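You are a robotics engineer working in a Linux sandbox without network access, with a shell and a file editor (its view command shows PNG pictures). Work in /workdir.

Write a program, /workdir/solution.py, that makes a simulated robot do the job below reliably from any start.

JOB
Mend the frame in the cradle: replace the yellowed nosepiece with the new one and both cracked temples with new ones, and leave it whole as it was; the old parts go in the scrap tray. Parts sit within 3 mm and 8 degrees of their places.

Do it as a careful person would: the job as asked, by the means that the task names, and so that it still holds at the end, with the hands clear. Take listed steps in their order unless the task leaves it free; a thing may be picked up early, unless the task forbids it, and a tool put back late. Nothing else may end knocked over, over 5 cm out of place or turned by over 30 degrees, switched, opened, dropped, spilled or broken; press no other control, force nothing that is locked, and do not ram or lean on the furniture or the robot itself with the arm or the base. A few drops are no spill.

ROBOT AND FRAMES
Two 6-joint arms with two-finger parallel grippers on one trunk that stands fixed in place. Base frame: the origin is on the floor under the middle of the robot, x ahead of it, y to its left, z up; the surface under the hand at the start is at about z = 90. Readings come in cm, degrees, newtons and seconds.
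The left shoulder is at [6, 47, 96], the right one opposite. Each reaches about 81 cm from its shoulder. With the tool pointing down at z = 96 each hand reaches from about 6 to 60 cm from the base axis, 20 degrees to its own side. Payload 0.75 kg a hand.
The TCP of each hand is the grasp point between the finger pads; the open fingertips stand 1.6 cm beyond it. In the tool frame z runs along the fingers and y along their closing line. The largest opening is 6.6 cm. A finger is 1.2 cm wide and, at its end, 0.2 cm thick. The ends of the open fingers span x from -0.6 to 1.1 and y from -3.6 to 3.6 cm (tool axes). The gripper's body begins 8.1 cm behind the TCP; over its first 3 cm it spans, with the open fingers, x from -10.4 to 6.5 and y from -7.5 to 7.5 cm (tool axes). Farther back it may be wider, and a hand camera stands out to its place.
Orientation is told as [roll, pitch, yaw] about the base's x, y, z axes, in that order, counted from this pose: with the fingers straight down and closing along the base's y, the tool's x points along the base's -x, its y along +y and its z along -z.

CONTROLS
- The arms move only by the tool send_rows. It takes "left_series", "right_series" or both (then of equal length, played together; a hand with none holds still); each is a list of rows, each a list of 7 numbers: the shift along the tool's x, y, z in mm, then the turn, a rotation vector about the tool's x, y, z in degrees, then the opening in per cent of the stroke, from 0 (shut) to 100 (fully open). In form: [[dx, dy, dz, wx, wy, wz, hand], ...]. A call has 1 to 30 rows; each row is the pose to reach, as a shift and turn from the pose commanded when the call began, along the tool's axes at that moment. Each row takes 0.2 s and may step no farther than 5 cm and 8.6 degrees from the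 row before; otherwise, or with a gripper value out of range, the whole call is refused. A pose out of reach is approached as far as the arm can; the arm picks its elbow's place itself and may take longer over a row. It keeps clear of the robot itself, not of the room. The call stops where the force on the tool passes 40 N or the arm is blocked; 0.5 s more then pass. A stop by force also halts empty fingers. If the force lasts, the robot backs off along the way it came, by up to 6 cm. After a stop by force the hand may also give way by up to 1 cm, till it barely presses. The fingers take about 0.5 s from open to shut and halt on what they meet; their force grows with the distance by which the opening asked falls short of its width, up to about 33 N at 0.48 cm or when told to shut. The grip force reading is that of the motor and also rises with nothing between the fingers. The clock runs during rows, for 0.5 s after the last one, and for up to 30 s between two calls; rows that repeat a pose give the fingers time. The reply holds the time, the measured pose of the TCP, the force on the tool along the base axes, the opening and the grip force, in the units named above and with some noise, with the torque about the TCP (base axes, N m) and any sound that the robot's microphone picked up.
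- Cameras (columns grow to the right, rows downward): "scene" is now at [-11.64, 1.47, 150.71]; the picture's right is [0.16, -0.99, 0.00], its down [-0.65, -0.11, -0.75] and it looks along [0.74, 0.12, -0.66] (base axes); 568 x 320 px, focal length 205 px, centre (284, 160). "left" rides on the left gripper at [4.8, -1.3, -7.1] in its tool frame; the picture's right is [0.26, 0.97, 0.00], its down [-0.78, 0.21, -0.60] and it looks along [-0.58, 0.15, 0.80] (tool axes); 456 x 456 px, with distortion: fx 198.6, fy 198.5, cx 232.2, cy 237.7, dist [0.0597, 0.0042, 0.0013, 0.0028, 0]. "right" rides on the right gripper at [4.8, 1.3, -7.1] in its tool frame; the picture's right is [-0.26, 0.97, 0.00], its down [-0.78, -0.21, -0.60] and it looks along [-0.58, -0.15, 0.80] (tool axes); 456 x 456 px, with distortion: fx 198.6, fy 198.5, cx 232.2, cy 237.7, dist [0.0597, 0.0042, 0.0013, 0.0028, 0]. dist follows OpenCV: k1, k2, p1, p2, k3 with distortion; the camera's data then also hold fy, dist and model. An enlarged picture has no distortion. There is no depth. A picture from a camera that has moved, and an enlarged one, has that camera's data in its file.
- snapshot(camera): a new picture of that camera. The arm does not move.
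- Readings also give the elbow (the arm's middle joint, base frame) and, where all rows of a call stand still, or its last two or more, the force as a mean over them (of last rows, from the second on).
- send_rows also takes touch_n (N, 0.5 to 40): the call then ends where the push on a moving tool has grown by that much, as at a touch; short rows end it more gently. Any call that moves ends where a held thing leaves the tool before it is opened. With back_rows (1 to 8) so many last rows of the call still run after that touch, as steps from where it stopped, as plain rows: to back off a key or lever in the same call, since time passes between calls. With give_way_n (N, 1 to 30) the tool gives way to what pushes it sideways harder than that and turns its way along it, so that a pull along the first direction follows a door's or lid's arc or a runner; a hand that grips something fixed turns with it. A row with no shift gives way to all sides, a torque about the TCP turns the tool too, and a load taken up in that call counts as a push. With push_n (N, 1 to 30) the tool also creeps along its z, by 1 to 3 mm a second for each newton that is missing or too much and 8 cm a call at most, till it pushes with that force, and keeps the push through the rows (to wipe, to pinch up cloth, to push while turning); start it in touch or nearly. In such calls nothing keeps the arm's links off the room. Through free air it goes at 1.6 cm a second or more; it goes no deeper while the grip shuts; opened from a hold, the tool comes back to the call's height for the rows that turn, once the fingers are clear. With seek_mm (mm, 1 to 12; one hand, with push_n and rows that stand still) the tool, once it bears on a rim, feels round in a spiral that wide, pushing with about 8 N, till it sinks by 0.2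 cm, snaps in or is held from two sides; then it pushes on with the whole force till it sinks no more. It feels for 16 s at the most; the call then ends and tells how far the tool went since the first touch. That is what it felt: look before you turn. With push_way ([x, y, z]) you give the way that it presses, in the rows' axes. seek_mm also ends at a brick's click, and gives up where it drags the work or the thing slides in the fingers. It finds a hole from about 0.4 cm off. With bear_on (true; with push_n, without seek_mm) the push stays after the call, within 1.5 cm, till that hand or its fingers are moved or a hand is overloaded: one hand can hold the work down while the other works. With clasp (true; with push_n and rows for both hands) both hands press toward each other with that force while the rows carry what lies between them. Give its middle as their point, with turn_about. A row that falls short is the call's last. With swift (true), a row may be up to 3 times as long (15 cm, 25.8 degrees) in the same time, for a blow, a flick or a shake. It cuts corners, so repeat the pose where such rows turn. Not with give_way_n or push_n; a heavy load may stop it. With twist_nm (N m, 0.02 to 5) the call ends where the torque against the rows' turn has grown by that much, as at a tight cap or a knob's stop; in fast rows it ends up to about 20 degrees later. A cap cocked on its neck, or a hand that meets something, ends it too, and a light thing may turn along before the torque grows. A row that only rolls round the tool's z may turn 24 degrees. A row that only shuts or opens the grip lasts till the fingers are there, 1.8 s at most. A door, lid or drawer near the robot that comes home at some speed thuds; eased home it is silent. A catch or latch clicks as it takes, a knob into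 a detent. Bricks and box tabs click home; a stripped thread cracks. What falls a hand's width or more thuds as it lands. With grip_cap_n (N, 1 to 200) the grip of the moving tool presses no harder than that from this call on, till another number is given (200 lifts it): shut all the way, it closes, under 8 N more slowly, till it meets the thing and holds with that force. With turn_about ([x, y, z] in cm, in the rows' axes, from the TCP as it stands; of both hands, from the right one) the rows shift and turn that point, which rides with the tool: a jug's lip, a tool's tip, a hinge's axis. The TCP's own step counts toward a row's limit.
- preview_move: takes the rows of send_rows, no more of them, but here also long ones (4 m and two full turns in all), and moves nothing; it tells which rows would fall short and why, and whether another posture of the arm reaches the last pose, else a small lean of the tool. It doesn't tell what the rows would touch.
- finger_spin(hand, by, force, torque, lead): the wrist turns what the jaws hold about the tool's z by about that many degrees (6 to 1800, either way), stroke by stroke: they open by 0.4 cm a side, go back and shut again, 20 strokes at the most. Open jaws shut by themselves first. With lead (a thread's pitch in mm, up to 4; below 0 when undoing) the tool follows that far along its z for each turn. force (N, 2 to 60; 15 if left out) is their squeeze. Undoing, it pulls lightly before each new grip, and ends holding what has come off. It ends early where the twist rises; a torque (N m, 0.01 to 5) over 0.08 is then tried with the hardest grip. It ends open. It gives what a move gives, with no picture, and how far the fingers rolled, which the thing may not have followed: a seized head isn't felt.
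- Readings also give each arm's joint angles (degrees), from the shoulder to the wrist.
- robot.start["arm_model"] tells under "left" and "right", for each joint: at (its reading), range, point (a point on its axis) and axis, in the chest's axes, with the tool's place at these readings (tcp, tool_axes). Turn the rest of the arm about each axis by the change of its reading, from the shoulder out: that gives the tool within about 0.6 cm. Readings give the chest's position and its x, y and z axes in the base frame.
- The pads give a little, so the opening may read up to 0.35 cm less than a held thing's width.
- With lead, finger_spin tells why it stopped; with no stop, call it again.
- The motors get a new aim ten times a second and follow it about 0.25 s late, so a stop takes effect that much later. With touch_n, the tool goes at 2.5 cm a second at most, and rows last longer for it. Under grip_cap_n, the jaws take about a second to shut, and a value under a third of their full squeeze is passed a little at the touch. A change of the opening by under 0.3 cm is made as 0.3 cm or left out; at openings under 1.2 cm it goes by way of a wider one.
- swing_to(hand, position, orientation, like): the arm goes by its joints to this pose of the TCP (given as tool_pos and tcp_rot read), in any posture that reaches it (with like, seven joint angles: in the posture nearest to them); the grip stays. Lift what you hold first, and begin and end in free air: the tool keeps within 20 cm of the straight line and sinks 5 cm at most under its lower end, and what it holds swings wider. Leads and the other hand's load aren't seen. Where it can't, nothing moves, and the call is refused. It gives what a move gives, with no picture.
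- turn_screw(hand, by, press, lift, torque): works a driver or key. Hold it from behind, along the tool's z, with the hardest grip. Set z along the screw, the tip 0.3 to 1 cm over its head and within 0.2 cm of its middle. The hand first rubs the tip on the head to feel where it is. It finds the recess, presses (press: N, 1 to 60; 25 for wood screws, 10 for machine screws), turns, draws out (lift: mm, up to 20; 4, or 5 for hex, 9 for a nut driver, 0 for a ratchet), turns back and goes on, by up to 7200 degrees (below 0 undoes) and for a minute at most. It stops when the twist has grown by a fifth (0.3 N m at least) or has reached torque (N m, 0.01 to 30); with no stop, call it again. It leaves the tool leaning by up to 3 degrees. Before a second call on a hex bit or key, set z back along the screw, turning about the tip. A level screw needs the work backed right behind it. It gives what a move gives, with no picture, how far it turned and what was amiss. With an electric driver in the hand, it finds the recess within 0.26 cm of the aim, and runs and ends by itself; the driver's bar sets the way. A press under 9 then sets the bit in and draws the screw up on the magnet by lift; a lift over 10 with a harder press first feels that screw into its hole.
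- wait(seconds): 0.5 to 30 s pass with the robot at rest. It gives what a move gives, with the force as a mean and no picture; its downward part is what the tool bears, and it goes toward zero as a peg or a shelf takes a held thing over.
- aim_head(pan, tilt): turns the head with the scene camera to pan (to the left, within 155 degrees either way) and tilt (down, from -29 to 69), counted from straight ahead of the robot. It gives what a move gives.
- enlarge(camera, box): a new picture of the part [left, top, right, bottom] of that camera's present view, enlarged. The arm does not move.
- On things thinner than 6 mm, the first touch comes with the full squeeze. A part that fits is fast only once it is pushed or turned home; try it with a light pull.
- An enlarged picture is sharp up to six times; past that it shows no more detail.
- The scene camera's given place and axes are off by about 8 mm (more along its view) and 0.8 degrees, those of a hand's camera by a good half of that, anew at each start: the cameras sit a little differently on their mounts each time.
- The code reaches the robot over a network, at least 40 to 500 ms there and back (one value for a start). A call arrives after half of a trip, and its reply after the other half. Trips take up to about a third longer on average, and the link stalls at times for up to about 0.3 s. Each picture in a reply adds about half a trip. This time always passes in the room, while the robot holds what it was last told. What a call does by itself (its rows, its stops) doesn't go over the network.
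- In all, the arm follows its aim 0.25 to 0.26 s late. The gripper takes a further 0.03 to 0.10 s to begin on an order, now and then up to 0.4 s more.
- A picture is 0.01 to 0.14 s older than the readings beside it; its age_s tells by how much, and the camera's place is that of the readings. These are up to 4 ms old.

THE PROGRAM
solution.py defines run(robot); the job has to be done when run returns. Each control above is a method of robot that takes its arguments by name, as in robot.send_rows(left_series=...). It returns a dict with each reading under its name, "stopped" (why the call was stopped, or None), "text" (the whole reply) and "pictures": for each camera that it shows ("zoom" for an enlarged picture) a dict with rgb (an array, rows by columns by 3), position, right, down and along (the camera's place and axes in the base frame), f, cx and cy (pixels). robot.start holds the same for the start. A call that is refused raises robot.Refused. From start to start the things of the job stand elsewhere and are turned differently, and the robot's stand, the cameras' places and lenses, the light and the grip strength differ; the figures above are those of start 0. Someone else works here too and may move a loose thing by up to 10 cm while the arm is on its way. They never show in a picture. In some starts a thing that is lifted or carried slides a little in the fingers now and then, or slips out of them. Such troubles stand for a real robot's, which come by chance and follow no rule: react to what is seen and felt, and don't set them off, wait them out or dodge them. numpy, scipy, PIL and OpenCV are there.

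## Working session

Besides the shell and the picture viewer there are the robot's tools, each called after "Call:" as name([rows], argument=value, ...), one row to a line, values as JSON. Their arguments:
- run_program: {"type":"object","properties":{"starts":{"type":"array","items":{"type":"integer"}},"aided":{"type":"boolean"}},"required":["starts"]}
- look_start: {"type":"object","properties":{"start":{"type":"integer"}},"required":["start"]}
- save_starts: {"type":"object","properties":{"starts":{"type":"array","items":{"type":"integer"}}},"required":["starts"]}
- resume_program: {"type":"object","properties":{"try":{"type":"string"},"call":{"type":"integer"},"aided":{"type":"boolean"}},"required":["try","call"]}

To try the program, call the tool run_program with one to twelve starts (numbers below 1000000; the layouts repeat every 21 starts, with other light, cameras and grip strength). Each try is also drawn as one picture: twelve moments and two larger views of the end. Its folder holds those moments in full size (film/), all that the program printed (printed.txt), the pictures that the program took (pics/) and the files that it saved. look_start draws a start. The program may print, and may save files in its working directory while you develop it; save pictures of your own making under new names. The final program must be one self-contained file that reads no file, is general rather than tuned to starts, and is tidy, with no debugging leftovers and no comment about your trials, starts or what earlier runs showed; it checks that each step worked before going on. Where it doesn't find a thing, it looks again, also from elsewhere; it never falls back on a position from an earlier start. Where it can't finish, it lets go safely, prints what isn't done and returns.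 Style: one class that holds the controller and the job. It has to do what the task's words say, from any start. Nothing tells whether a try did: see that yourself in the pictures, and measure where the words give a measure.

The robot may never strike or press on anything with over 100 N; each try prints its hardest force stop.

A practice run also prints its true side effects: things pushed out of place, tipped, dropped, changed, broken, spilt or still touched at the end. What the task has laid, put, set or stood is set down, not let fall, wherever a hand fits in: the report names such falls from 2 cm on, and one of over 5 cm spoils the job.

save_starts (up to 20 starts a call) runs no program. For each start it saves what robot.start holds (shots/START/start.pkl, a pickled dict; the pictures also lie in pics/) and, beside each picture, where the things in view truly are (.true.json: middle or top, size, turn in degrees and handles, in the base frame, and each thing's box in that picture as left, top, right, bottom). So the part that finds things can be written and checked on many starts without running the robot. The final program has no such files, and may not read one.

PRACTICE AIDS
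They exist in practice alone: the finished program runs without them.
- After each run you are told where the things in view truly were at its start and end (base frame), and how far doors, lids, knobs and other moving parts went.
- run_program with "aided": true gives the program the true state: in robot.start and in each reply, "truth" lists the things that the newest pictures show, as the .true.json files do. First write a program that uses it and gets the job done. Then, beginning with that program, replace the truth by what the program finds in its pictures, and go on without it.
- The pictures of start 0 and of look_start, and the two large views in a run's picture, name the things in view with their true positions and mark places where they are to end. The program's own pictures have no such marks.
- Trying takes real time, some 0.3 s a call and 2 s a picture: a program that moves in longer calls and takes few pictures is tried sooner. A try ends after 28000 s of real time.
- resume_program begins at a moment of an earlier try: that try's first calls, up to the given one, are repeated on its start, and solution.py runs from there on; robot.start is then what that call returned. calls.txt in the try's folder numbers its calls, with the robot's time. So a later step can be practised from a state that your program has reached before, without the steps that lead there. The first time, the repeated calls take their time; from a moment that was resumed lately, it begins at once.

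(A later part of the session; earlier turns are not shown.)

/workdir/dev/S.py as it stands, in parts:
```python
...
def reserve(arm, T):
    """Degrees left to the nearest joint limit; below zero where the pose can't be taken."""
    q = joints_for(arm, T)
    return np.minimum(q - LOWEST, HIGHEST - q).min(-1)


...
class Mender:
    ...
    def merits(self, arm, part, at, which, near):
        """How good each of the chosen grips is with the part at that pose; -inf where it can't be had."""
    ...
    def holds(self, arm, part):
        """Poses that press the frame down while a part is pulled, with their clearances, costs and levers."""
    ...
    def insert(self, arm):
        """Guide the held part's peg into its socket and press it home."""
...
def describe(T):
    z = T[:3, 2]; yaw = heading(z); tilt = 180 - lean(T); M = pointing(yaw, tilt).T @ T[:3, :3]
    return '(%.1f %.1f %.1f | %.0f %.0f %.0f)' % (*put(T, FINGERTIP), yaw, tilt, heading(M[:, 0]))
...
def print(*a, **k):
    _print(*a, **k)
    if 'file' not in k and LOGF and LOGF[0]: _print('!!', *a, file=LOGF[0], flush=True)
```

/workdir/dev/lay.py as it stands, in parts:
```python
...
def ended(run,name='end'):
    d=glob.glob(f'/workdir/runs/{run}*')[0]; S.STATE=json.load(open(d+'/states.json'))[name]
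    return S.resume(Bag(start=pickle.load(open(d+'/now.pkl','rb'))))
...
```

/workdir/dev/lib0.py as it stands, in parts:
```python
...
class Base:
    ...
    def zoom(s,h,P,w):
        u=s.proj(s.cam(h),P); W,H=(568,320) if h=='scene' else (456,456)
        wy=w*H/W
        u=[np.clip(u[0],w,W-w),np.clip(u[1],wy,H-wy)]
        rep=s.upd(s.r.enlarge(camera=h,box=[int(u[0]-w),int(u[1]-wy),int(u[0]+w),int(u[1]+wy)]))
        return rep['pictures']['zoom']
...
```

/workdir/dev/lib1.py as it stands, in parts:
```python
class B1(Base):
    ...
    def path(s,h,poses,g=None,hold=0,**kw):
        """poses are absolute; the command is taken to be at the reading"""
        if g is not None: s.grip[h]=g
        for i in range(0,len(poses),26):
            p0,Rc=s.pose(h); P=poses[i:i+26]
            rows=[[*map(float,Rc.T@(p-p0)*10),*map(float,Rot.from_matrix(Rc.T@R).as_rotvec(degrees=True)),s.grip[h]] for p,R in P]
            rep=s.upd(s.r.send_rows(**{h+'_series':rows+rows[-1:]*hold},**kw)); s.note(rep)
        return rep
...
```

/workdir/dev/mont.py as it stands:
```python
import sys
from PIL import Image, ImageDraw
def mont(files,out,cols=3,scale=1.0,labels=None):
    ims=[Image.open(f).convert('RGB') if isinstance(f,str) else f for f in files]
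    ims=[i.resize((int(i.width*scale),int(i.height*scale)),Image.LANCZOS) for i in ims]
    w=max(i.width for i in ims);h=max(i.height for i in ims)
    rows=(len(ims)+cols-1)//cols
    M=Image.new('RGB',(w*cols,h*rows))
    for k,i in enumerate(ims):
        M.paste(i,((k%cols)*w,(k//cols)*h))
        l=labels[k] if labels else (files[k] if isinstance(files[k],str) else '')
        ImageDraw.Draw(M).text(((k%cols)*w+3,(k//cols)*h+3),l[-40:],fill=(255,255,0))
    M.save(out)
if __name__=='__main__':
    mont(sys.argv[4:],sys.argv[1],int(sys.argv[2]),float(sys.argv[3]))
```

Call:
run_program(starts=[1,2,6,8,11,12])

```text
start 1: the program ran to its end; ended at 605 s after 321 calls; force stops 0; side effects: none; picture: runs/026_start1/film.png
truly, at the start (base frame, cm): glasses front middle [40.0, -1.0, 91.8], turned -90.0 degrees; new temple middle [37.8, -19.0, 97.9], turned -79.0 degrees; new temple middle [38.7, -23.7, 97.9], turned -79.0 degrees; cracked temple middle [39.9, 5.4, 98.9], turned -90.0 degrees; cracked temple middle [39.9, -7.3, 98.9], turned -90.0 degrees; scrap tray top [39.5, 17.5, 90.4], turned -90.0 degrees; scrap tray middle [39.5, 17.5, 91.7], turned -90.0 degrees; optical screwdriver middle [54.7, 17.4, 90.5], turned -84.0 degrees; spares board middle [34.7, -22.0, 91.7], turned -79.0 degrees; right bench top drawer middle [41.6, -2.0, 77.3], slid to -0.0 (shut 0.0, open 29.0); nose pad pliers middle [64.7, 8.1, 90.5], turned 80.0 degrees; nose pad pliers arm middle [66.7, 7.4, 90.5], turned to -0.0 degrees (shut 0.0, open 25.0); black glasses case lid middle [57.0, 36.0, 94.6], turned to -0.0 degrees (shut 0.0, open 105.0); job tray middle [62.0, -14.0, 92.1], turned 0.0 degrees
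truly, at the end (base frame, cm): glasses front middle [40.0, -1.0, 91.8], turned -89.0 degrees; new nosepiece middle [40.1, -1.0, 92.6], turned -88.0 degrees; new temple middle [39.7, 5.3, 98.9], turned -89.0 degrees; new temple middle [40.0, -7.4, 98.9], turned -88.0 degrees; cracked temple middle [39.7, 17.8, 90.6], turned -96.0 degrees; cracked temple middle [40.1, 15.3, 90.9], turned 42.0 degrees; scrap tray top [39.5, 17.5, 90.4], turned -90.0 degrees; spares board middle [34.6, -22.0, 91.7], turned -80.0 degrees; scrap tray middle [39.5, 17.5, 91.7], turned -90.0 degrees; black glasses case lid middle [57.0, 36.0, 94.6], turned to -0.0 degrees (shut 0.0, open 105.0); glasses case middle [57.0, 36.0, 91.4], turned -90.0 degrees; glasses middle [54.0, 57.4, 92.1], turned -84.0 degrees
truly, parts that move: right bench top drawer slides from 0 (shut) to 290 (open) mm: -0 at the start, -0 to -0 on the way, -0 at the end; nose pad pliers arm turns from 0 (shut) to 25 (open) degrees: -0 at the start, -0 to -0 on the way, -0 at the end; black glasses case lid turns from 0 (shut) to 105 (open) degrees: -0 at the start, -0 to -0 on the way, -0 at the end; blue round glasses left temple turns from 85 (shut) to 0 (open) degrees: 0 at the start, 0 to 0 on the way, 0 at the end; right bench third drawer slides from 0 (shut) to 290 (open) mm: 0 at the start, 0 to 0 on the way, 0 at the end; frame warmer mode dial turns from 0 (shut) to 100 (open) degrees: 0 at the start, 0 to 0 on the way, 0 at the end; black round glasses right temple turns from 85 (shut) to 0 (open) degrees: 0 at the start, 0 to 0 on the way, 0 at the end; blue round glasses right temple turns from 85 (shut) to 0 (open) degrees: 0 at the start, 0 to 0 on the way, 0 at the end

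start 2: the program ran to its end; ended at 67 s after 52 calls; force stops 0; side effects: none; picture: runs/026_start2/film.png
truly, at the start (base frame, cm): glasses front middle [40.0, 19.0, 91.8], turned -90.0 degrees; new temple middle [44.5, 2.5, 97.9], turned -82.0 degrees; new temple middle [45.2, -2.2, 97.9], turned -82.0 degrees; yellowed nosepiece middle [40.2, 19.0, 92.6], turned -90.0 degrees; cracked temple middle [39.9, 25.4, 98.9], turned -90.0 degrees; cracked temple middle [39.9, 12.7, 98.9], turned -90.0 degrees; scrap tray top [39.5, 37.5, 90.4], turned -90.0 degrees; scrap tray middle [39.5, 37.5, 91.7], turned -90.0 degrees; optical screwdriver middle [54.7, 37.4, 90.5], turned -84.0 degrees; black glasses case lid middle [57.0, 56.0, 94.6], turned to -0.0 degrees (shut 0.0, open 105.0); glasses case middle [57.0, 56.0, 91.4], turned -90.0 degrees; nose pad pliers middle [64.7, 28.1, 90.5], turned 80.0 degrees; nose pad pliers arm middle [66.7, 27.4, 90.5], turned to -0.0 degrees (shut 0.0, open 25.0); right bench top drawer middle [41.6, 18.0, 77.3], slid to -0.0 (shut 0.0, open 29.0); frame warmer mode dial middle [73.8, 51.0, 95.8], turned to 0.0 degrees (shut 0.0, open 100.0); spares board middle [41.4, -0.3, 91.7], turned -82.0 degrees
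truly, at the end (base frame, cm): glasses front middle [40.0, 19.0, 91.8], turned -90.0 degrees; new nosepiece middle [47.2, 28.2, 90.6], turned -128.0 degrees; new temple middle [44.5, 2.5, 97.9], turned -82.0 degrees; new temple middle [45.2, -2.2, 97.9], turned -82.0 degrees; yellowed nosepiece middle [40.2, 19.0, 92.6], turned -90.0 degrees; cracked temple middle [39.9, 25.4, 98.9], turned -90.0 degrees; cracked temple middle [39.9, 12.7, 98.9], turned -90.0 degrees; scrap tray top [39.5, 37.5, 90.4], turned -90.0 degrees; scrap tray middle [39.5, 37.5, 91.7], turned -90.0 degrees; optical screwdriver middle [54.7, 37.4, 90.5], turned -84.0 degrees
truly, parts that move: black glasses case lid turns from 0 (shut) to 105 (open) degrees: -0 at the start, -0 to -0 on the way, -0 at the end; nose pad pliers arm turns from 0 (shut) to 25 (open) degrees: -0 at the start, -0 to -0 on the way, -0 at the end; right bench top drawer slides from 0 (shut) to 290 (open) mm: -0 at the start, -0 to -0 on the way, -0 at the end; frame warmer mode dial turns from 0 (shut) to 100 (open) degrees: 0 at the start, 0 to 0 on the way, 0 at the end; blue round glasses left temple turns from 85 (shut) to 0 (open) degrees: 0 at the start, 0 to 0 on the way, 0 at the end; right bench third drawer slides from 0 (shut) to 290 (open) mm: 0 at the start, 0 to 0 on the way, 0 at the end; blue round glasses right temple turns from 85 (shut) to 0 (open) degrees: 0 at the start, 0 to 0 on the way, 0 at the end
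there is no way to pull the cracked left temple
there is no way to pull the cracked left temple
there is no way to pull the cracked left temple
there is no way to pull the cracked left temple

start 6: the program ran to its end; ended at 124 s after 76 calls; force stops 0; side effects: none; picture: runs/026_start6/film.png
truly, at the start (base frame, cm): glasses front middle [45.0, 19.0, 91.8], turned -90.0 degrees; new nosepiece middle [35.3, 17.3, 90.6], turned -32.0 degrees; new temple middle [44.3, 5.3, 97.9], turned -84.0 degrees; new temple middle [44.8, 0.5, 97.9], turned -84.0 degrees; yellowed nosepiece middle [45.2, 19.0, 92.6], turned -90.0 degrees; cracked temple middle [44.9, 25.4, 98.9], turned -90.0 degrees; cracked temple middle [44.9, 12.7, 98.9], turned -90.0 degrees; scrap tray top [44.5, 37.5, 90.4], turned -90.0 degrees; scrap tray middle [44.5, 37.5, 91.7], turned -90.0 degrees; spares board middle [41.0, 2.5, 91.7], turned -84.0 degrees; optical screwdriver middle [59.7, 37.4, 90.5], turned -84.0 degrees; right bench top drawer middle [46.6, 18.0, 77.3], slid to -0.0 (shut 0.0, open 29.0); blue round glasses left temple middle [60.4, 5.5, 92.9], turned to 0.0 degrees (shut 85.0, open 0.0)
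truly, at the end (base frame, cm): glasses front middle [45.0, 19.0, 91.8], turned -90.0 degrees; new nosepiece middle [35.3, 17.3, 90.6], turned -32.0 degrees; new temple middle [44.3, 5.3, 97.9], turned -84.0 degrees; new temple middle [44.8, 0.5, 97.9], turned -84.0 degrees; yellowed nosepiece middle [45.1, 19.0, 92.6], turned -90.0 degrees; cracked temple middle [44.2, 37.0, 90.6], turned -42.0 degrees; cracked temple middle [44.9, 12.6, 98.9], turned -90.0 degrees; scrap tray top [44.5, 37.5, 90.4], turned -90.0 degrees; scrap tray middle [44.5, 37.5, 91.7], turned -90.0 degrees
truly, parts that move: right bench top drawer slides from 0 (shut) to 290 (open) mm: -0 at the start, -0 to -0 on the way, -0 at the end; blue round glasses left temple turns from 85 (shut) to 0 (open) degrees: 0 at the start, 0 to 0 on the way, 0 at the end; right bench third drawer slides from 0 (shut) to 290 (open) mm: 0 at the start, 0 to 0 on the way, 0 at the end; blue round glasses right temple turns from 85 (shut) to 0 (open) degrees: 0 at the start, 0 to 0 on the way, 0 at the end; nose pad pliers arm turns from 0 (shut) to 25 (open) degrees: -0 at the start, -0 to -0 on the way, -0 at the end; black glasses case lid turns from 0 (shut) to 105 (open) degrees: -0 at the start, -0 to -0 on the way, -0 at the end
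there is no way to pull the cracked right temple
there is no way to pull the cracked right temple
there is no way to pull the cracked right temple
there is no way to pull the cracked right temple

start 8: the program ran to its end; ended at 526 s after 438 calls; force stops 0; side effects: none; picture: runs/026_start8/film.png
truly, at the start (base frame, cm): glasses front middle [40.0, 9.0, 91.8], turned -90.0 degrees; new nosepiece middle [47.4, 13.5, 90.6], turned -134.0 degrees; new temple middle [42.3, -7.7, 97.9], turned -79.0 degrees; new temple middle [43.2, -12.4, 97.9], turned -79.0 degrees; cracked temple middle [39.9, 15.3, 98.9], turned -90.0 degrees; cracked temple middle [39.9, 2.6, 98.9], turned -90.0 degrees; scrap tray top [39.5, 27.5, 90.4], turned -90.0 degrees; scrap tray middle [39.5, 27.5, 91.7], turned -90.0 degrees; optical screwdriver middle [54.7, 27.4, 90.5], turned -84.0 degrees; black glasses case lid middle [57.0, 46.0, 94.6], turned to -0.0 degrees (shut 0.0, open 105.0); right bench top drawer middle [41.6, 8.0, 77.3], slid to -0.0 (shut 0.0, open 29.0); spares board middle [39.2, -10.7, 91.7], turned -79.0 degrees
truly, at the end (base frame, cm): glasses front middle [39.9, 9.0, 91.8], turned -90.0 degrees; new nosepiece middle [40.1, 9.0, 92.6], turned -90.0 degrees; new temple middle [39.8, 15.3, 98.9], turned -89.0 degrees; new temple middle [39.8, 2.5, 98.9], turned -85.0 degrees; yellowed nosepiece middle [36.9, 26.3, 91.2], turned 126.0 degrees; cracked temple middle [39.3, 28.3, 90.6], turned -104.0 degrees; cracked temple middle [39.5, 30.5, 91.0], turned -108.0 degrees; scrap tray top [39.6, 28.2, 90.4], turned -91.0 degrees; scrap tray middle [39.6, 28.2, 91.7], turned -91.0 degrees; black glasses case lid middle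 [57.0, 46.0, 94.6], turned to -0.0 degrees (shut 0.0, open 105.0); optical screwdriver middle [54.7, 27.4, 90.5], turned -84.0 degrees; spares board middle [39.1, -10.8, 91.7], turned -79.0 degrees; glasses case middle [57.0, 46.0, 91.4], turned -90.0 degrees
truly, parts that move: black glasses case lid turns from 0 (shut) to 105 (open) degrees: -0 at the start, -0 to -0 on the way, -0 at the end; right bench top drawer slides from 0 (shut) to 290 (open) mm: -0 at the start, -0 to -0 on the way, -0 at the end; blue round glasses left temple turns from 85 (shut) to 0 (open) degrees: 0 at the start, 0 to 0 on the way, 0 at the end; nose pad pliers arm turns from 0 (shut) to 25 (open) degrees: -0 at the start, -0 to -0 on the way, -0 at the end; right bench third drawer slides from 0 (shut) to 290 (open) mm: 0 at the start, 0 to 0 on the way, 0 at the end; blue round glasses right temple turns from 85 (shut) to 0 (open) degrees: 0 at the start, 0 to 0 on the way, 0 at the end; frame warmer mode dial turns from 0 (shut) to 100 (open) degrees: 0 at the start, 0 to 0 on the way, 0 at the end
the new left temple didn't snap home

start 11: the program ran to its end; ended at 217 s after 118 calls; force stops 0; side effects: none; picture: runs/026_start11/film.png
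truly, at the start (base frame, cm): glasses front middle [40.0, -1.0, 91.8], turned -90.0 degrees; new temple middle [40.3, -17.2, 97.9], turned -97.0 degrees; new temple middle [39.7, -22.0, 97.9], turned -97.0 degrees; cracked temple middle [39.9, 5.4, 98.9], turned -90.0 degrees; cracked temple middle [39.9, -7.3, 98.9], turned -90.0 degrees; scrap tray top [39.5, 17.5, 90.4], turned -90.0 degrees; scrap tray middle [39.5, 17.5, 91.7], turned -90.0 degrees; optical screwdriver middle [54.7, 17.4, 90.5], turned -84.0 degrees; spares board middle [36.5, -19.2, 91.7], turned -97.0 degrees; right bench top drawer middle [41.6, -2.0, 77.3], slid to -0.0 (shut 0.0, open 29.0); black glasses case lid middle [57.0, 36.0, 94.6], turned to -0.0 degrees (shut 0.0, open 105.0)
truly, at the end (base frame, cm): glasses front middle [33.5, 0.7, 92.1], turned 72.0 degrees; new nosepiece middle [48.1, -14.2, 90.6], turned -94.0 degrees; new temple middle [40.3, -17.2, 97.9], turned -97.0 degrees; new temple middle [39.7, -22.0, 97.9], turned -97.0 degrees; yellowed nosepiece middle [32.8, 1.0, 91.9], turned 72.0 degrees; cracked temple middle [39.9, 18.6, 90.6], turned 168.0 degrees; cracked temple middle [28.8, 9.0, 91.6], turned 72.0 degrees; scrap tray top [39.5, 17.7, 90.4], turned -89.0 degrees; spares board middle [36.5, -19.2, 91.7], turned -97.0 degrees; scrap tray middle [39.5, 17.7, 91.7], turned -89.0 degrees; black glasses case lid middle [57.0, 36.0, 94.6], turned to -0.0 degrees (shut 0.0, open 105.0)
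truly, parts that move: right bench top drawer slides from 0 (shut) to 290 (open) mm: -0 at the start, -0 to -0 on the way, -0 at the end; black glasses case lid turns from 0 (shut) to 105 (open) degrees: -0 at the start, -0 to -0 on the way, -0 at the end; blue round glasses left temple turns from 85 (shut) to 0 (open) degrees: 0 at the start, 0 to 0 on the way, 0 at the end; right bench third drawer slides from 0 (shut) to 290 (open) mm: 0 at the start, 0 to 0 on the way, 0 at the end; nose pad pliers arm turns from 0 (shut) to 25 (open) degrees: -0 at the start, -0 to -0 on the way, -0 at the end; blue round glasses right temple turns from 85 (shut) to 0 (open) degrees: 0 at the start, 0 to 0 on the way, 0 at the end; frame warmer mode dial turns from 0 (shut) to 100 (open) degrees: 0 at the start, 0 to 0 on the way, 0 at the end
the right hand's camera doesn't find the frame
the right hand's camera doesn't find the frame
the right hand's camera doesn't find the frame
the right hand's camera doesn't find the frame

start 12: the program ran to its end; ended at 534 s after 307 calls; force stops 0; side effects: none; picture: runs/026_start12/film.png
truly, at the start (base frame, cm): glasses front middle [45.0, -6.0, 91.8], turned -90.0 degrees; new nosepiece middle [35.0, -13.7, 90.6], turned -80.0 degrees; new temple middle [45.6, -22.7, 97.9], turned -78.0 degrees; new temple middle [46.6, -27.4, 97.9], turned -78.0 degrees; yellowed nosepiece middle [45.1, -6.0, 92.6], turned -90.0 degrees; cracked temple middle [44.9, 0.3, 98.9], turned -90.0 degrees; cracked temple middle [44.9, -12.4, 98.9], turned -90.0 degrees; scrap tray top [44.5, 12.5, 90.4], turned -90.0 degrees; scrap tray middle [44.5, 12.5, 91.7], turned -90.0 degrees; optical screwdriver middle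 [59.7, 12.4, 90.5], turned -84.0 degrees; right bench top drawer middle [46.6, -7.0, 77.3], slid to -0.0 (shut 0.0, open 29.0); spares board middle [42.6, -25.8, 91.7], turned -78.0 degrees; black glasses case lid middle [62.0, 31.0, 94.6], turned to -0.0 degrees (shut 0.0, open 105.0)
truly, at the end (base frame, cm): glasses front middle [45.0, -6.0, 91.8], turned -90.0 degrees; new nosepiece middle [45.2, -6.0, 92.6], turned -90.0 degrees; new temple middle [44.9, 0.3, 98.9], turned -89.0 degrees; new temple middle [44.9, -12.4, 98.9], turned -86.0 degrees; yellowed nosepiece middle [45.2, 13.2, 91.4], turned -92.0 degrees; cracked temple middle [44.3, 13.3, 90.6], turned 68.0 degrees; cracked temple middle [44.2, 12.7, 90.9], turned 163.0 degrees; scrap tray top [44.5, 12.5, 90.4], turned -90.0 degrees; spares board middle [42.5, -25.9, 91.7], turned -77.0 degrees; scrap tray middle [44.5, 12.5, 91.7], turned -90.0 degrees; black glasses case lid middle [62.0, 31.0, 94.6], turned to -0.0 degrees (shut 0.0, open 105.0); glasses middle [59.0, 52.4, 92.1], turned -84.0 degrees; glasses case middle [62.0, 31.0, 91.4], turned -90.0 degrees
truly, parts that move: right bench top drawer slides from 0 (shut) to 290 (open) mm: -0 at the start, -0 to -0 on the way, -0 at the end; black glasses case lid turns from 0 (shut) to 105 (open) degrees: -0 at the start, -0 to -0 on the way, -0 at the end; blue round glasses left temple turns from 85 (shut) to 0 (open) degrees: 0 at the start, 0 to 0 on the way, 0 at the end; right bench third drawer slides from 0 (shut) to 290 (open) mm: 0 at the start, 0 to 0 on the way, 0 at the end; nose pad pliers arm turns from 0 (shut) to 25 (open) degrees: -0 at the start, -0 to -0 on the way, -0 at the end; blue round glasses right temple turns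 from 85 (shut) to 0 (open) degrees: 0 at the start, 0 to 0 on the way, 0 at the end
the new right temple isn't where it was seen
```

```bash
cd /workdir; python3 dev/rep.py $(seq 26 31)
```

```text
026_start1 |pull:l,lv1.9 g0.84 pop@6 drop0.9 |pull:l,lv1.4 g0.64 pop@6 drop0.8 |pull:l,lv2.0 g2.1 pop@4 drop0.8 g1.74 |pick#137 aside g1.71 |pick#155 ins(6)#194 snap@-12 g0.81 |pick#223 snap@-12 ins(6)#264 g0.73 |pick#277 snap@-15 ins(6)#319 END 321 calls cpu 46
026_start11 |pull:l,lv1.9 g0.84 pop@6 drop0.7 |pull:l,lv1.4 [!! the right hand's camera doesn't find the frame] |pull:l,lv1.4 [!! the right hand's camera doesn't find the frame] |pull:l,lv1.4 [!! the right hand's camera doesn't find the frame] |pull:l,lv1.4 [!! the right hand's camera doesn't find the frame] END 118 calls cpu 28
026_start12 |pull:l,lv1.9 g0.87 pop@-17 drop0.8 |pull:l,lv1.4 g0.68 pop@8 drop0.7 |pull:l,lv2.0 g1.98 pop@12 drop0.9 g1.74 |pick#137 ins(6)#176 snap@-21 g0.31 |pick#206 snap@-6 ins(5)#239 (no temple#246) (no temple#250) [!! the new right temple isn't where it was seen] g0.74 |pick#266 snap@-12 ins(5)#304 END 307 calls cpu 37
026_start2 (no frame#9) (no frame#13) [!! there is no way to pull the cracked left temple] [!! there is no way to pull the cracked left temple] [!! there is no way to pull the cracked left temple] [!! there is no way to pull the cracked left temple] END 52 calls cpu 15
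026_start6 |pull:l,lv1.9 g0.84 pop@6 drop0.7 [!! there is no way to pull the cracked right temple] [!! there is no way to pull the cracked right temple] [!! there is no way to pull the cracked right temple] [!! there is no way to pull the cracked right temple] END 76 calls cpu 8
026_start8 (no frame#10) (no frame#16) |pull:l,lv1.9 g0.85 pop@8 drop0.8 |pull:l,lv1.4 g0.67 pop@10 drop1.3 |pull:l,lv2.0 g2.11 pop@12 drop0.6 g1.74 |pick#157 ins(5)#192 snap@-21 g0.74 |pick#223 [!! the new left temple didn't snap home] snap@-9 ins(26)#382 g0.74 |pick#397 snap@-6 ins(6)#436 END 438 calls cpu 47
```

```bash
cd /workdir/runs/026_start11; cut -c1-150 log.txt | sed -n 3,70p; ls film
```

```text
  travel 3 left (26.0 38.0 116.4 | -45 10 0)
  travel 4 right (26.0 -38.0 116.4 | 45 10 -0)
  note 10 frame True 0.63 188 (41.79 -1.29 90.00 | yaw -1 lean 1)
  note 12 spares board True 0.92 154 (37.89 -19.72 90.00 | yaw -7 lean 1)
  note 14 scrap tray True 0.92 182 (41.54 17.57 90.00 | yaw -0 lean 1)
  note 21 new nosepiece True 0.61 30 (32.48 19.00 90.52 | yaw -119 lean 20)
  travel 23 left (25.4 2.1 99.8 | -15 60 0)
  locate 24 left True (0.84, 205) [ 0.94 -0.83 -0.28]
  travel 25 left (26.0 38.0 116.4 | -45 10 0)
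  travel 26 right (25.1 -0.3 99.8 | 0 60 0)
  locate 27 right True (0.73, 295) [1.   1.54 1.15]
  travel 28 right (26.0 -38.0 116.4 | 45 10 -0)
MARK survey28 call 28 t 38.6 cpu 4
PULL cracked left temple left (42.6 4.5 95.7 | -90 62 1) hold (42.8 -1.6 93.6 | 19 58 -120) lever 1.9 score 1.5
  travel 30 right (35.6 -4.1 98.4 | 19 58 -120)
  locate 31 right True (0.77, 228) [ 0.2  -0.03  0.2 ]
  travel 32 right (42.8 -1.6 95.6 | 19 58 -120)
   >> 35 stopped in row 4 (right hand): the force on the tool changed by as much as was asked; the commanded pose now lies on the row's line, as far a
    bear 36 right -10 [-0.01  0.03 -0.05] [-0.9, -1.8, 10.9]
  travel 38 left (38.6 9.8 98.5 | -90 62 1)
  locate 39 left False (0.53, 209) [0. 0. 0.]
  travel 40 left (46.6 9.7 98.6 | -90 62 1)
  locate 41 left True (0.64, 327) [ 0.25 -0.49  0.7 ]
  travel 42 left (42.6 7.6 97.3 | -90 62 1)
  gripped 45 0.84 [ 0.02 -0.2  -0.04]
    bear 46 right -13 [-0.02  0.02 -0.14] [0.6, 2.7, 15.0]
    bear 47 left 4 [ 0.   -0.   -0.01] [3.7, -4.9, -5.3]
    bear 48 right -17 [-0.02  0.02 -0.14] [0.6, 1.5, 19.8]
   >> 49 heard: pop
    bear 49 left 6 [-0.   -0.02  0.33] [2.1, -0.3, -5.9]
    bear 51 right 0 [-0.01 -0.05 -0.1 ] [0.9, 1.2, -2.3]
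MARK pull52 call 52 t 76.6 cpu 8
  travel 53 right (26.0 -38.0 116.4 | 45 10 -0)
  travel 55 left (45.0 17.7 97.1 | 14 29 179)
  note 56 scrap tray True 0.76 94 (41.23 17.61 90.00 | yaw -1 lean 1)
   >> 59 stopped in row 1 (left hand): the force on the tool changed by as much as was asked; the commanded pose now lies on the row's line, as far al
  let go 61 cracked left temple tray (48.21 18.72 91.62 | yaw -75 lean 91) low 91.14
MARK discard62 call 62 t 99.3 cpu 8
  travel 63 left (26.0 38.0 116.4 | -45 10 0)
PULL cracked right temple left (42.4 -8.2 100.2 | -90 62 1) hold (42.1 -4.1 91.8 | 19 58 30) lever 1.4 score 0.9
  travel 64 right (37.3 -5.8 95.0 | 19 58 30)
  locate 65 right False (0.08, 33) [0. 0. 0.]
  travel 66 right (39.6 -1.3 97.6 | 19 58 30)
  locate 67 right False (0.0, 0) [0. 0. 0.]
  travel 68 right (37.5 -9.4 95.9 | 19 58 30)
  locate 69 right False (0.07, 35) [0. 0. 0.]
  travel 70 right (34.8 -3.0 98.3 | 19 58 30)
  locate 71 right False (0.1, 30) [0. 0. 0.]
!! the right hand's camera doesn't find the frame
    bear 72 left 0 [ 0.08 -0.03 -0.02] [-1.7, 1.1, -1.0]
    bear 74 right 0 [0.06 0.01 0.08] [0.9, 3.4, -0.5]
  travel 77 right (26.0 -38.0 116.4 | 45 10 -0)
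PULL cracked right temple left (42.4 -8.2 100.2 | -90 62 1) hold (42.1 -4.1 91.8 | 19 58 30) lever 1.4 score 0.9
  travel 79 right (37.3 -5.8 95.0 | 19 58 30)
  locate 80 right False (0.13, 41) [0. 0. 0.]
  travel 81 right (39.6 -1.3 97.6 | 19 58 30)
  locate 82 right False (0.13, 34) [0. 0. 0.]
  travel 83 right (37.5 -9.4 95.9 | 19 58 30)
  locate 84 right False (0.0, 0) [0. 0. 0.]
  travel 85 right (34.8 -3.0 98.3 | 19 58 30)
  locate 86 right False (0.11, 42) [0. 0. 0.]
!! the right hand's camera doesn't find the frame
    bear 87 left 0 [-0.13  0.02  0.05] [2.3, -2.7, 3.6]
   >> 88 left hand out of reach, approached as far as the arm can: row 4 (row 4: joint 5 at its end (1 is at the shoulder); short by 1.5 cm and 0.0 de
    bear 89 right 0 [0.07 0.01 0.05] [-1.6, -2.7, -1.5]
  travel 92 left (26.0 38.0 116.4 | -45 10 0)
  travel 93 right (26.0 -38.0 116.4 | 45 10 -0)
PULL cracked right temple left (42.4 -8.2 100.2 | -90 62 1) hold (42.1 -4.1 91.8 | 19 58 30) lever 1.4 score 0.9
00_0s.png
01_10s.png
02_32s.png
03_49s.png
04_68s.png
05_81s.png
06_105s.png
07_121s.png
08_146s.png
09_164s.png
10_199s.png
11_217s.png
```

View /workdir/runs/026_start11/film.png

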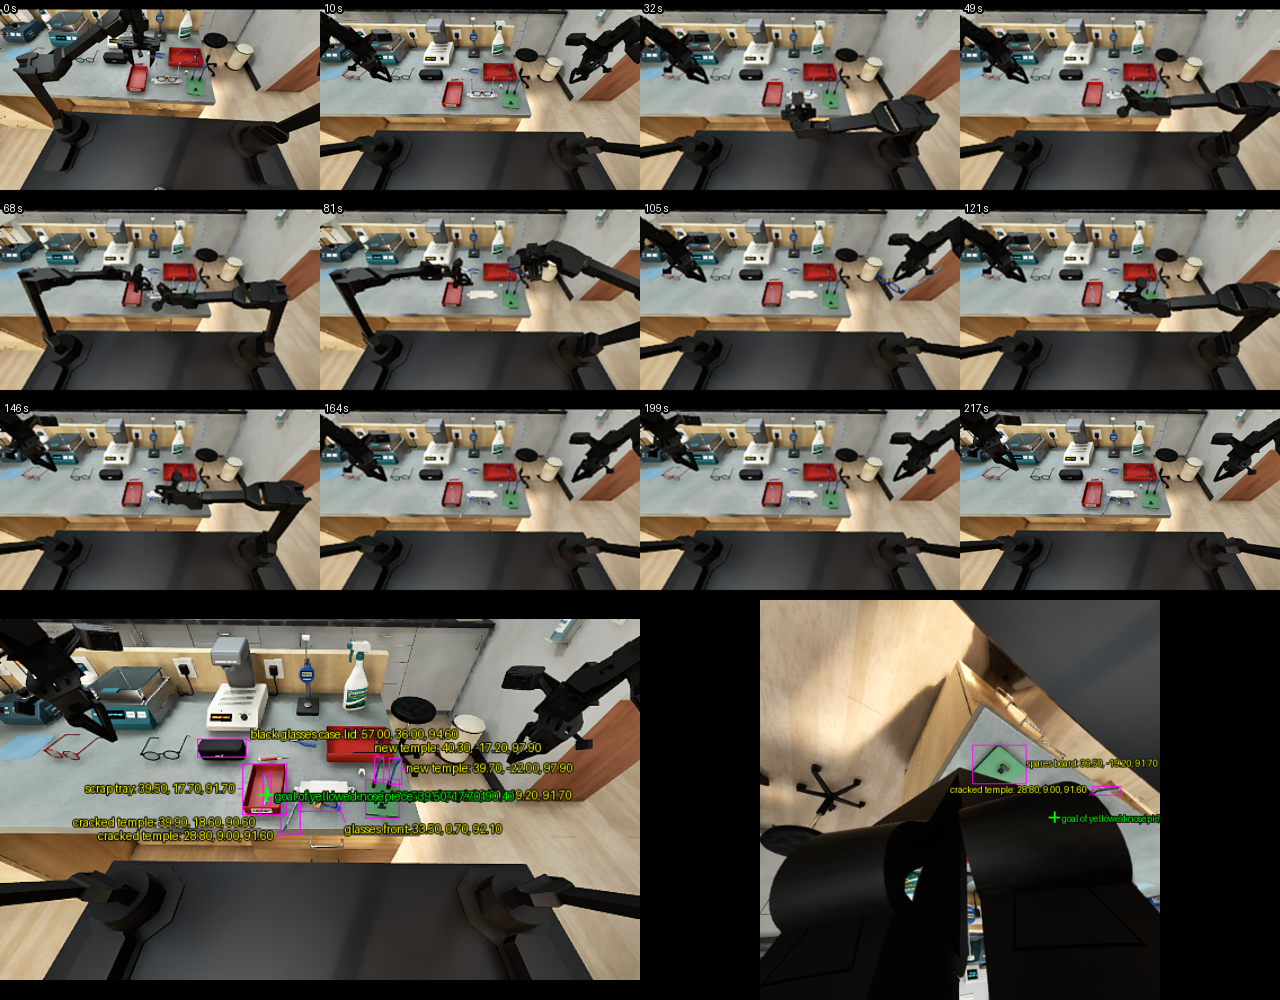

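```bash
cd /workdir/runs/026_start11; python3 - <<'E'
import sys; sys.path.insert(0,'/workdir/dev')
from mont import mont
from PIL import Image
import glob
f=sorted(glob.glob('film/*'));print(Image.open(f[0]).size)
W,H=Image.open(f[0]).size
c=lambda i,b:Image.open(f[i]).crop([int(v*W/320) for v in b]).resize((456,456),Image.LANCZOS)
z=sorted(glob.glob('pics/*zoom.png')); print([x[5:8] for x in z])
import re
print(open('calls.txt').read().split('\n')[30:66:3][0][:200])
mont([c(4,(130,60,190,120)),c(5,(180,25,250,95)),c(6,(230,25,300,95))]+[Image.open(x) for x in z[18:24]],'/workdir/dev/m.png',3,0.9,['68','81','105']+z[18:24])
E
```

```text
(640, 400)
['001', '002', '008', '009', '010', '011', '012', '013', '014', '015', '016', '017', '018', '019', '020', '021', '022', '023', '026', '031', '037', '047', '049', '068', '080', '082', '084', '087', '098', '101', '103', '105', '118', '120', '122', '124', '135', '137', '139', '142']
31 49.2 s enlarge
```

View /workdir/dev/m.png

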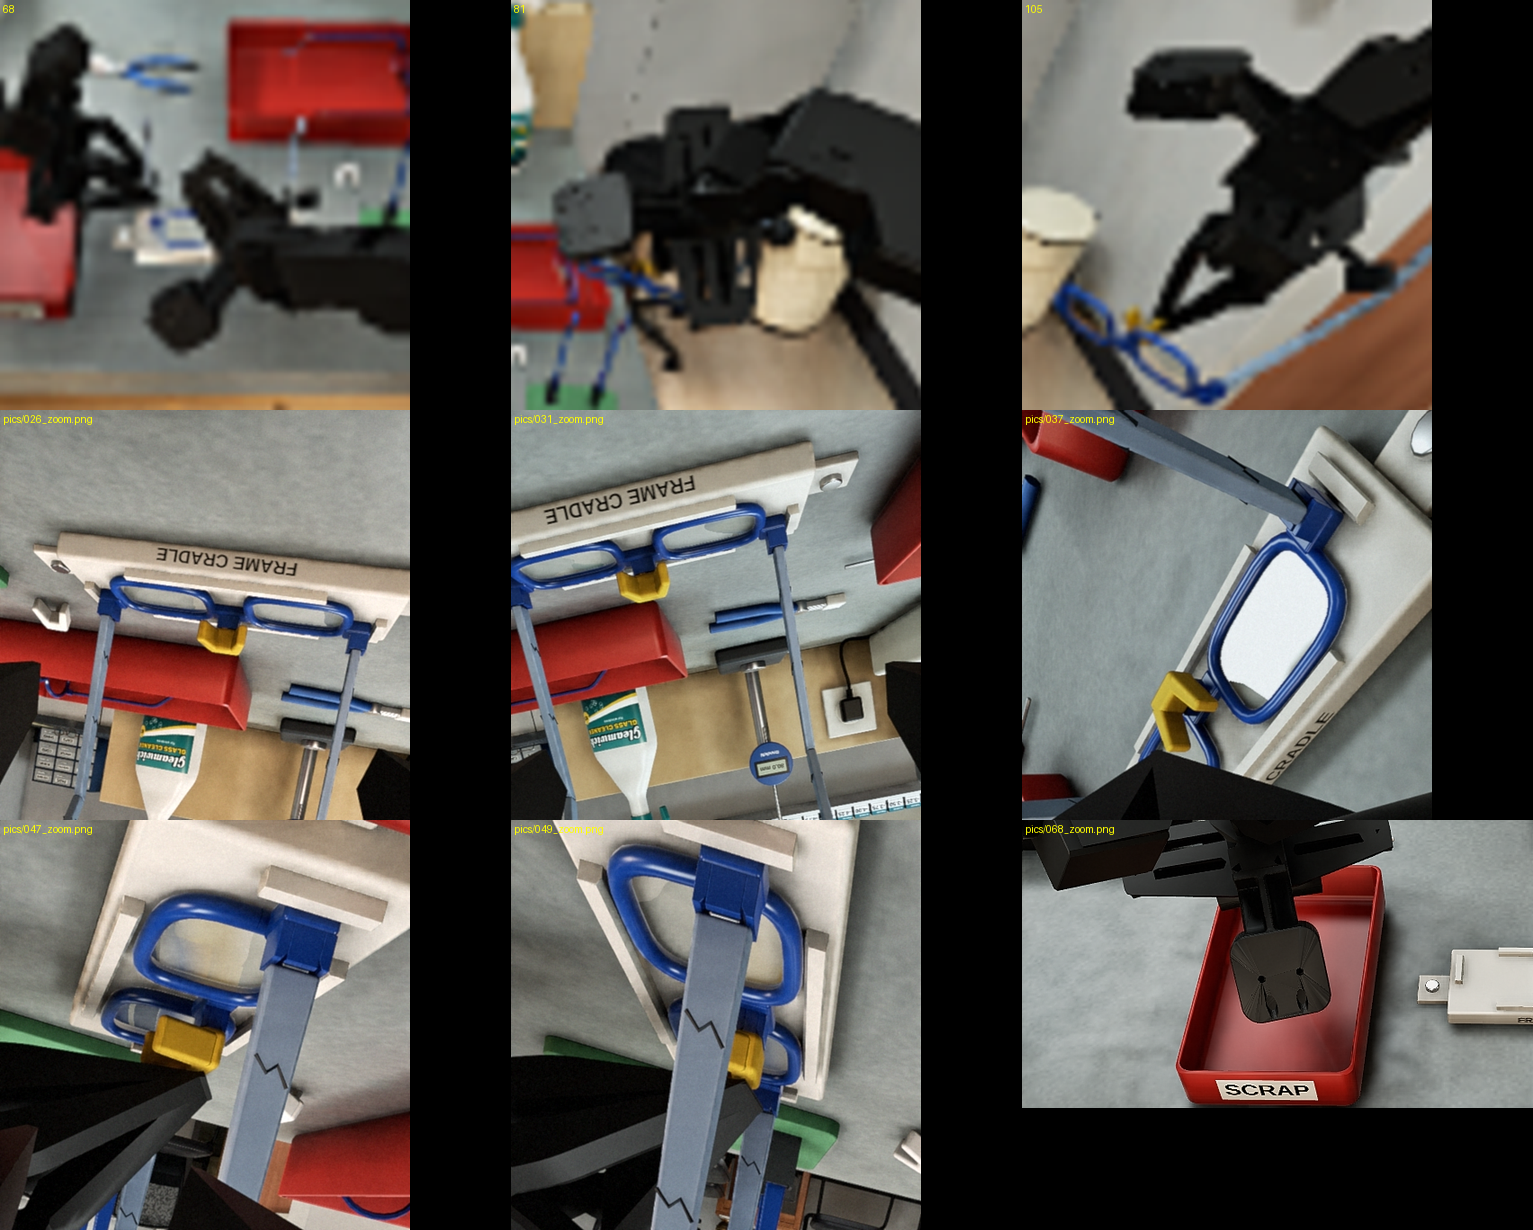

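```bash
cd /workdir; for s in 2 6 8; do grep 'note\|PULL' runs/026_start$s/log.txt | head -8 | cut -c1-140; done; cat > dev/p3.py <<'E'
from lay import *
S.log=lambda *a:None
for r,k in (('026_start2',0),('026_start6',1)):
    m=ended(r); p=m.old[k]; print(r,[a.shoulder for a in m.arms],[a.error for a in m.arms],[(b.min(0)[:2].round().tolist(),b.max(0)[:2].round().tolist()) for b in m.clutter.bulk])
    a=m.left; merit=m.merits(a,p,p.at,slice(None),[m.frame])-p.grip_cost; print((merit>-9).sum(),merit.max())
    poses,gaps,cost,lever=m.holds(m.right,p); print((gaps>.8).sum(),gaps.max(), (reserve(m.right,poses)>1).sum())
    for i in np.argsort(-gaps)[:4]: print(describe(poses[i]),gaps[i],reserve(m.right,poses[i]))
E
cd dev; python3 p3.py
```

```text
  note 9 frame False 0.25 67 (63.98 27.08 90.00 | yaw -10 lean 0)
  note 13 frame False 0.24 61 (64.08 27.53 90.00 | yaw 1 lean 0)
  note 19 frame True 0.56 181 (39.75 18.17 90.00 | yaw -1 lean 1)
  note 21 spares board True 0.66 111 (40.93 -0.73 90.00 | yaw 8 lean 2)
  note 24 scrap tray True 0.51 106 (58.53 7.65 90.00 | yaw -90 lean 0)
  note 31 new nosepiece True 0.54 29 (24.99 -8.81 90.52 | yaw -132 lean 20)
  note 9 frame True 0.77 267 (43.79 18.84 90.00 | yaw -1 lean 1)
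  note 11 spares board True 0.68 117 (39.63 2.60 90.00 | yaw 5 lean 1)
  note 14 scrap tray True 0.66 139 (43.57 37.33 90.00 | yaw -1 lean 2)
  note 16 new nosepiece True 0.88 53 (34.50 17.79 90.52 | yaw 58 lean 20)
PULL cracked left temple left (44.7 24.6 95.6 | -91 62 -1) hold (44.8 19.0 93.8 | 39 65 0) lever 1.9 score 0.0
  note 56 scrap tray True 0.55 66 (43.34 37.32 90.00 | yaw 2 lean 2)
  note 10 frame False 0.18 52 (57.02 -9.17 90.00 | yaw 8 lean 0)
  note 16 frame False 0.20 54 (64.78 18.77 90.00 | yaw -7 lean 0)
  note 23 frame True 0.79 263 (40.61 9.75 90.00 | yaw 1 lean 0)
  note 25 spares board True 0.76 130 (40.11 -10.12 90.00 | yaw 12 lean 0)
  note 27 scrap tray True 0.71 143 (39.85 28.35 90.00 | yaw 0 lean 1)
  note 29 new nosepiece True 0.89 47 (48.35 13.92 90.52 | yaw -44 lean 20)
PULL cracked left temple left (41.3 15.5 95.7 | -89 62 0) hold (41.6 9.8 93.8 | 22 57 0) lever 1.9 score 1.5
  note 67 scrap tray True 0.85 106 (39.68 28.43 90.00 | yaw 1 lean 1)
026_start2 [array([ 5.94, 47.03, 96.14]), array([  5.17, -46.9 ,  96.01])] [array([-1.36, -0.27, -0.55,  0.36, -2.1 ,  1.97]), array([ 0.22,  0.18,  0.32, -3.12,  2.72,  0.38])] [([64.0, -90.0], [100.0, 90.0]), ([52.0, -7.0], [75.0, 18.0]), ([61.0, 20.0], [67.0, 29.0]), ([52.0, 46.0], [65.0, 64.0])]
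367 1.883
5 1.027191162109375 305
(40.8 18.3 93.8 | 39 65 0) 1.027191162109375 13.453771664689114
(40.9 18.0 93.6 | 39 56 -120) 0.9848031997680664 10.70054772485527
(40.9 18.0 93.6 | 39 56 60) 0.9154415130615234 11.251435029529176
(40.9 17.9 93.6 | 39 65 -120) 0.8759872436523437 13.946654008889055
026_start6 [array([ 4.91, 47.37, 96.21]), array([  5.48, -46.7 ,  96.28])] [array([-1.24,  0.2 ,  0.36,  1.55, -1.24, -1.4 ]), array([-0.31, -0.53,  0.96,  1.36,  2.18, -0.73])] [([68.0, -90.0], [100.0, 90.0]), ([57.0, 36.0], [59.0, 42.0]), ([56.0, -7.0], [79.0, 19.0]), ([65.0, 21.0], [71.0, 30.0]), ([57.0, 47.0], [70.0, 65.0]), ([65.0, 59.0], [70.0, 68.0])]
306 1.883
2 0.8782577514648438 698
(44.8 19.0 93.8 | 39 65 0) 0.8782577514648438 6.589481904507743
(44.9 18.8 93.8 | 39 65 30) 0.8291740417480469 7.391571537940244
(44.9 18.6 93.6 | 39 65 -120) 0.773822021484375 7.469070751066617
(43.7 15.9 91.7 | 39 56 -60) 0.7217437744140625 12.71374600511593
```

```bash
cd /workdir; ls; wc -l src/*.py; cat dev/mk.sh; ls runs | tail -20
```

```text
dev
pics
runs
shots
solution.py
src
start0
  247 src/a_geo.py
  122 src/b_shapes.py
  221 src/c_vision.py
  227 src/d_core.py
  253 src/e_see.py
  145 src/f_plan.py
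  278 src/g_job.py
 1493 total
cd /workdir
cat src/a_geo.py src/b_shapes.py src/c_vision.py src/d_core.py $(ls src/[e-y]_*.py 2>/dev/null) dev/hooks.py > solution.py; cp solution.py dev/S.py
if [ -n "$1" ]; then python3 -c "
import json,glob
print('STATE = %r' % json.load(open(glob.glob('/workdir/runs/$1*/states.json')[0]))['$2'])" >> solution.py; fi
cat >> solution.py
012_start0
013_start0
014_start0
015_start0
016_start0
017_start0
018_start0
019_start0
020_start0
021_start0
022_start0
023_start0
024_start0
025_start0
026_start1
026_start11
026_start12
026_start2
026_start6
026_start8
```

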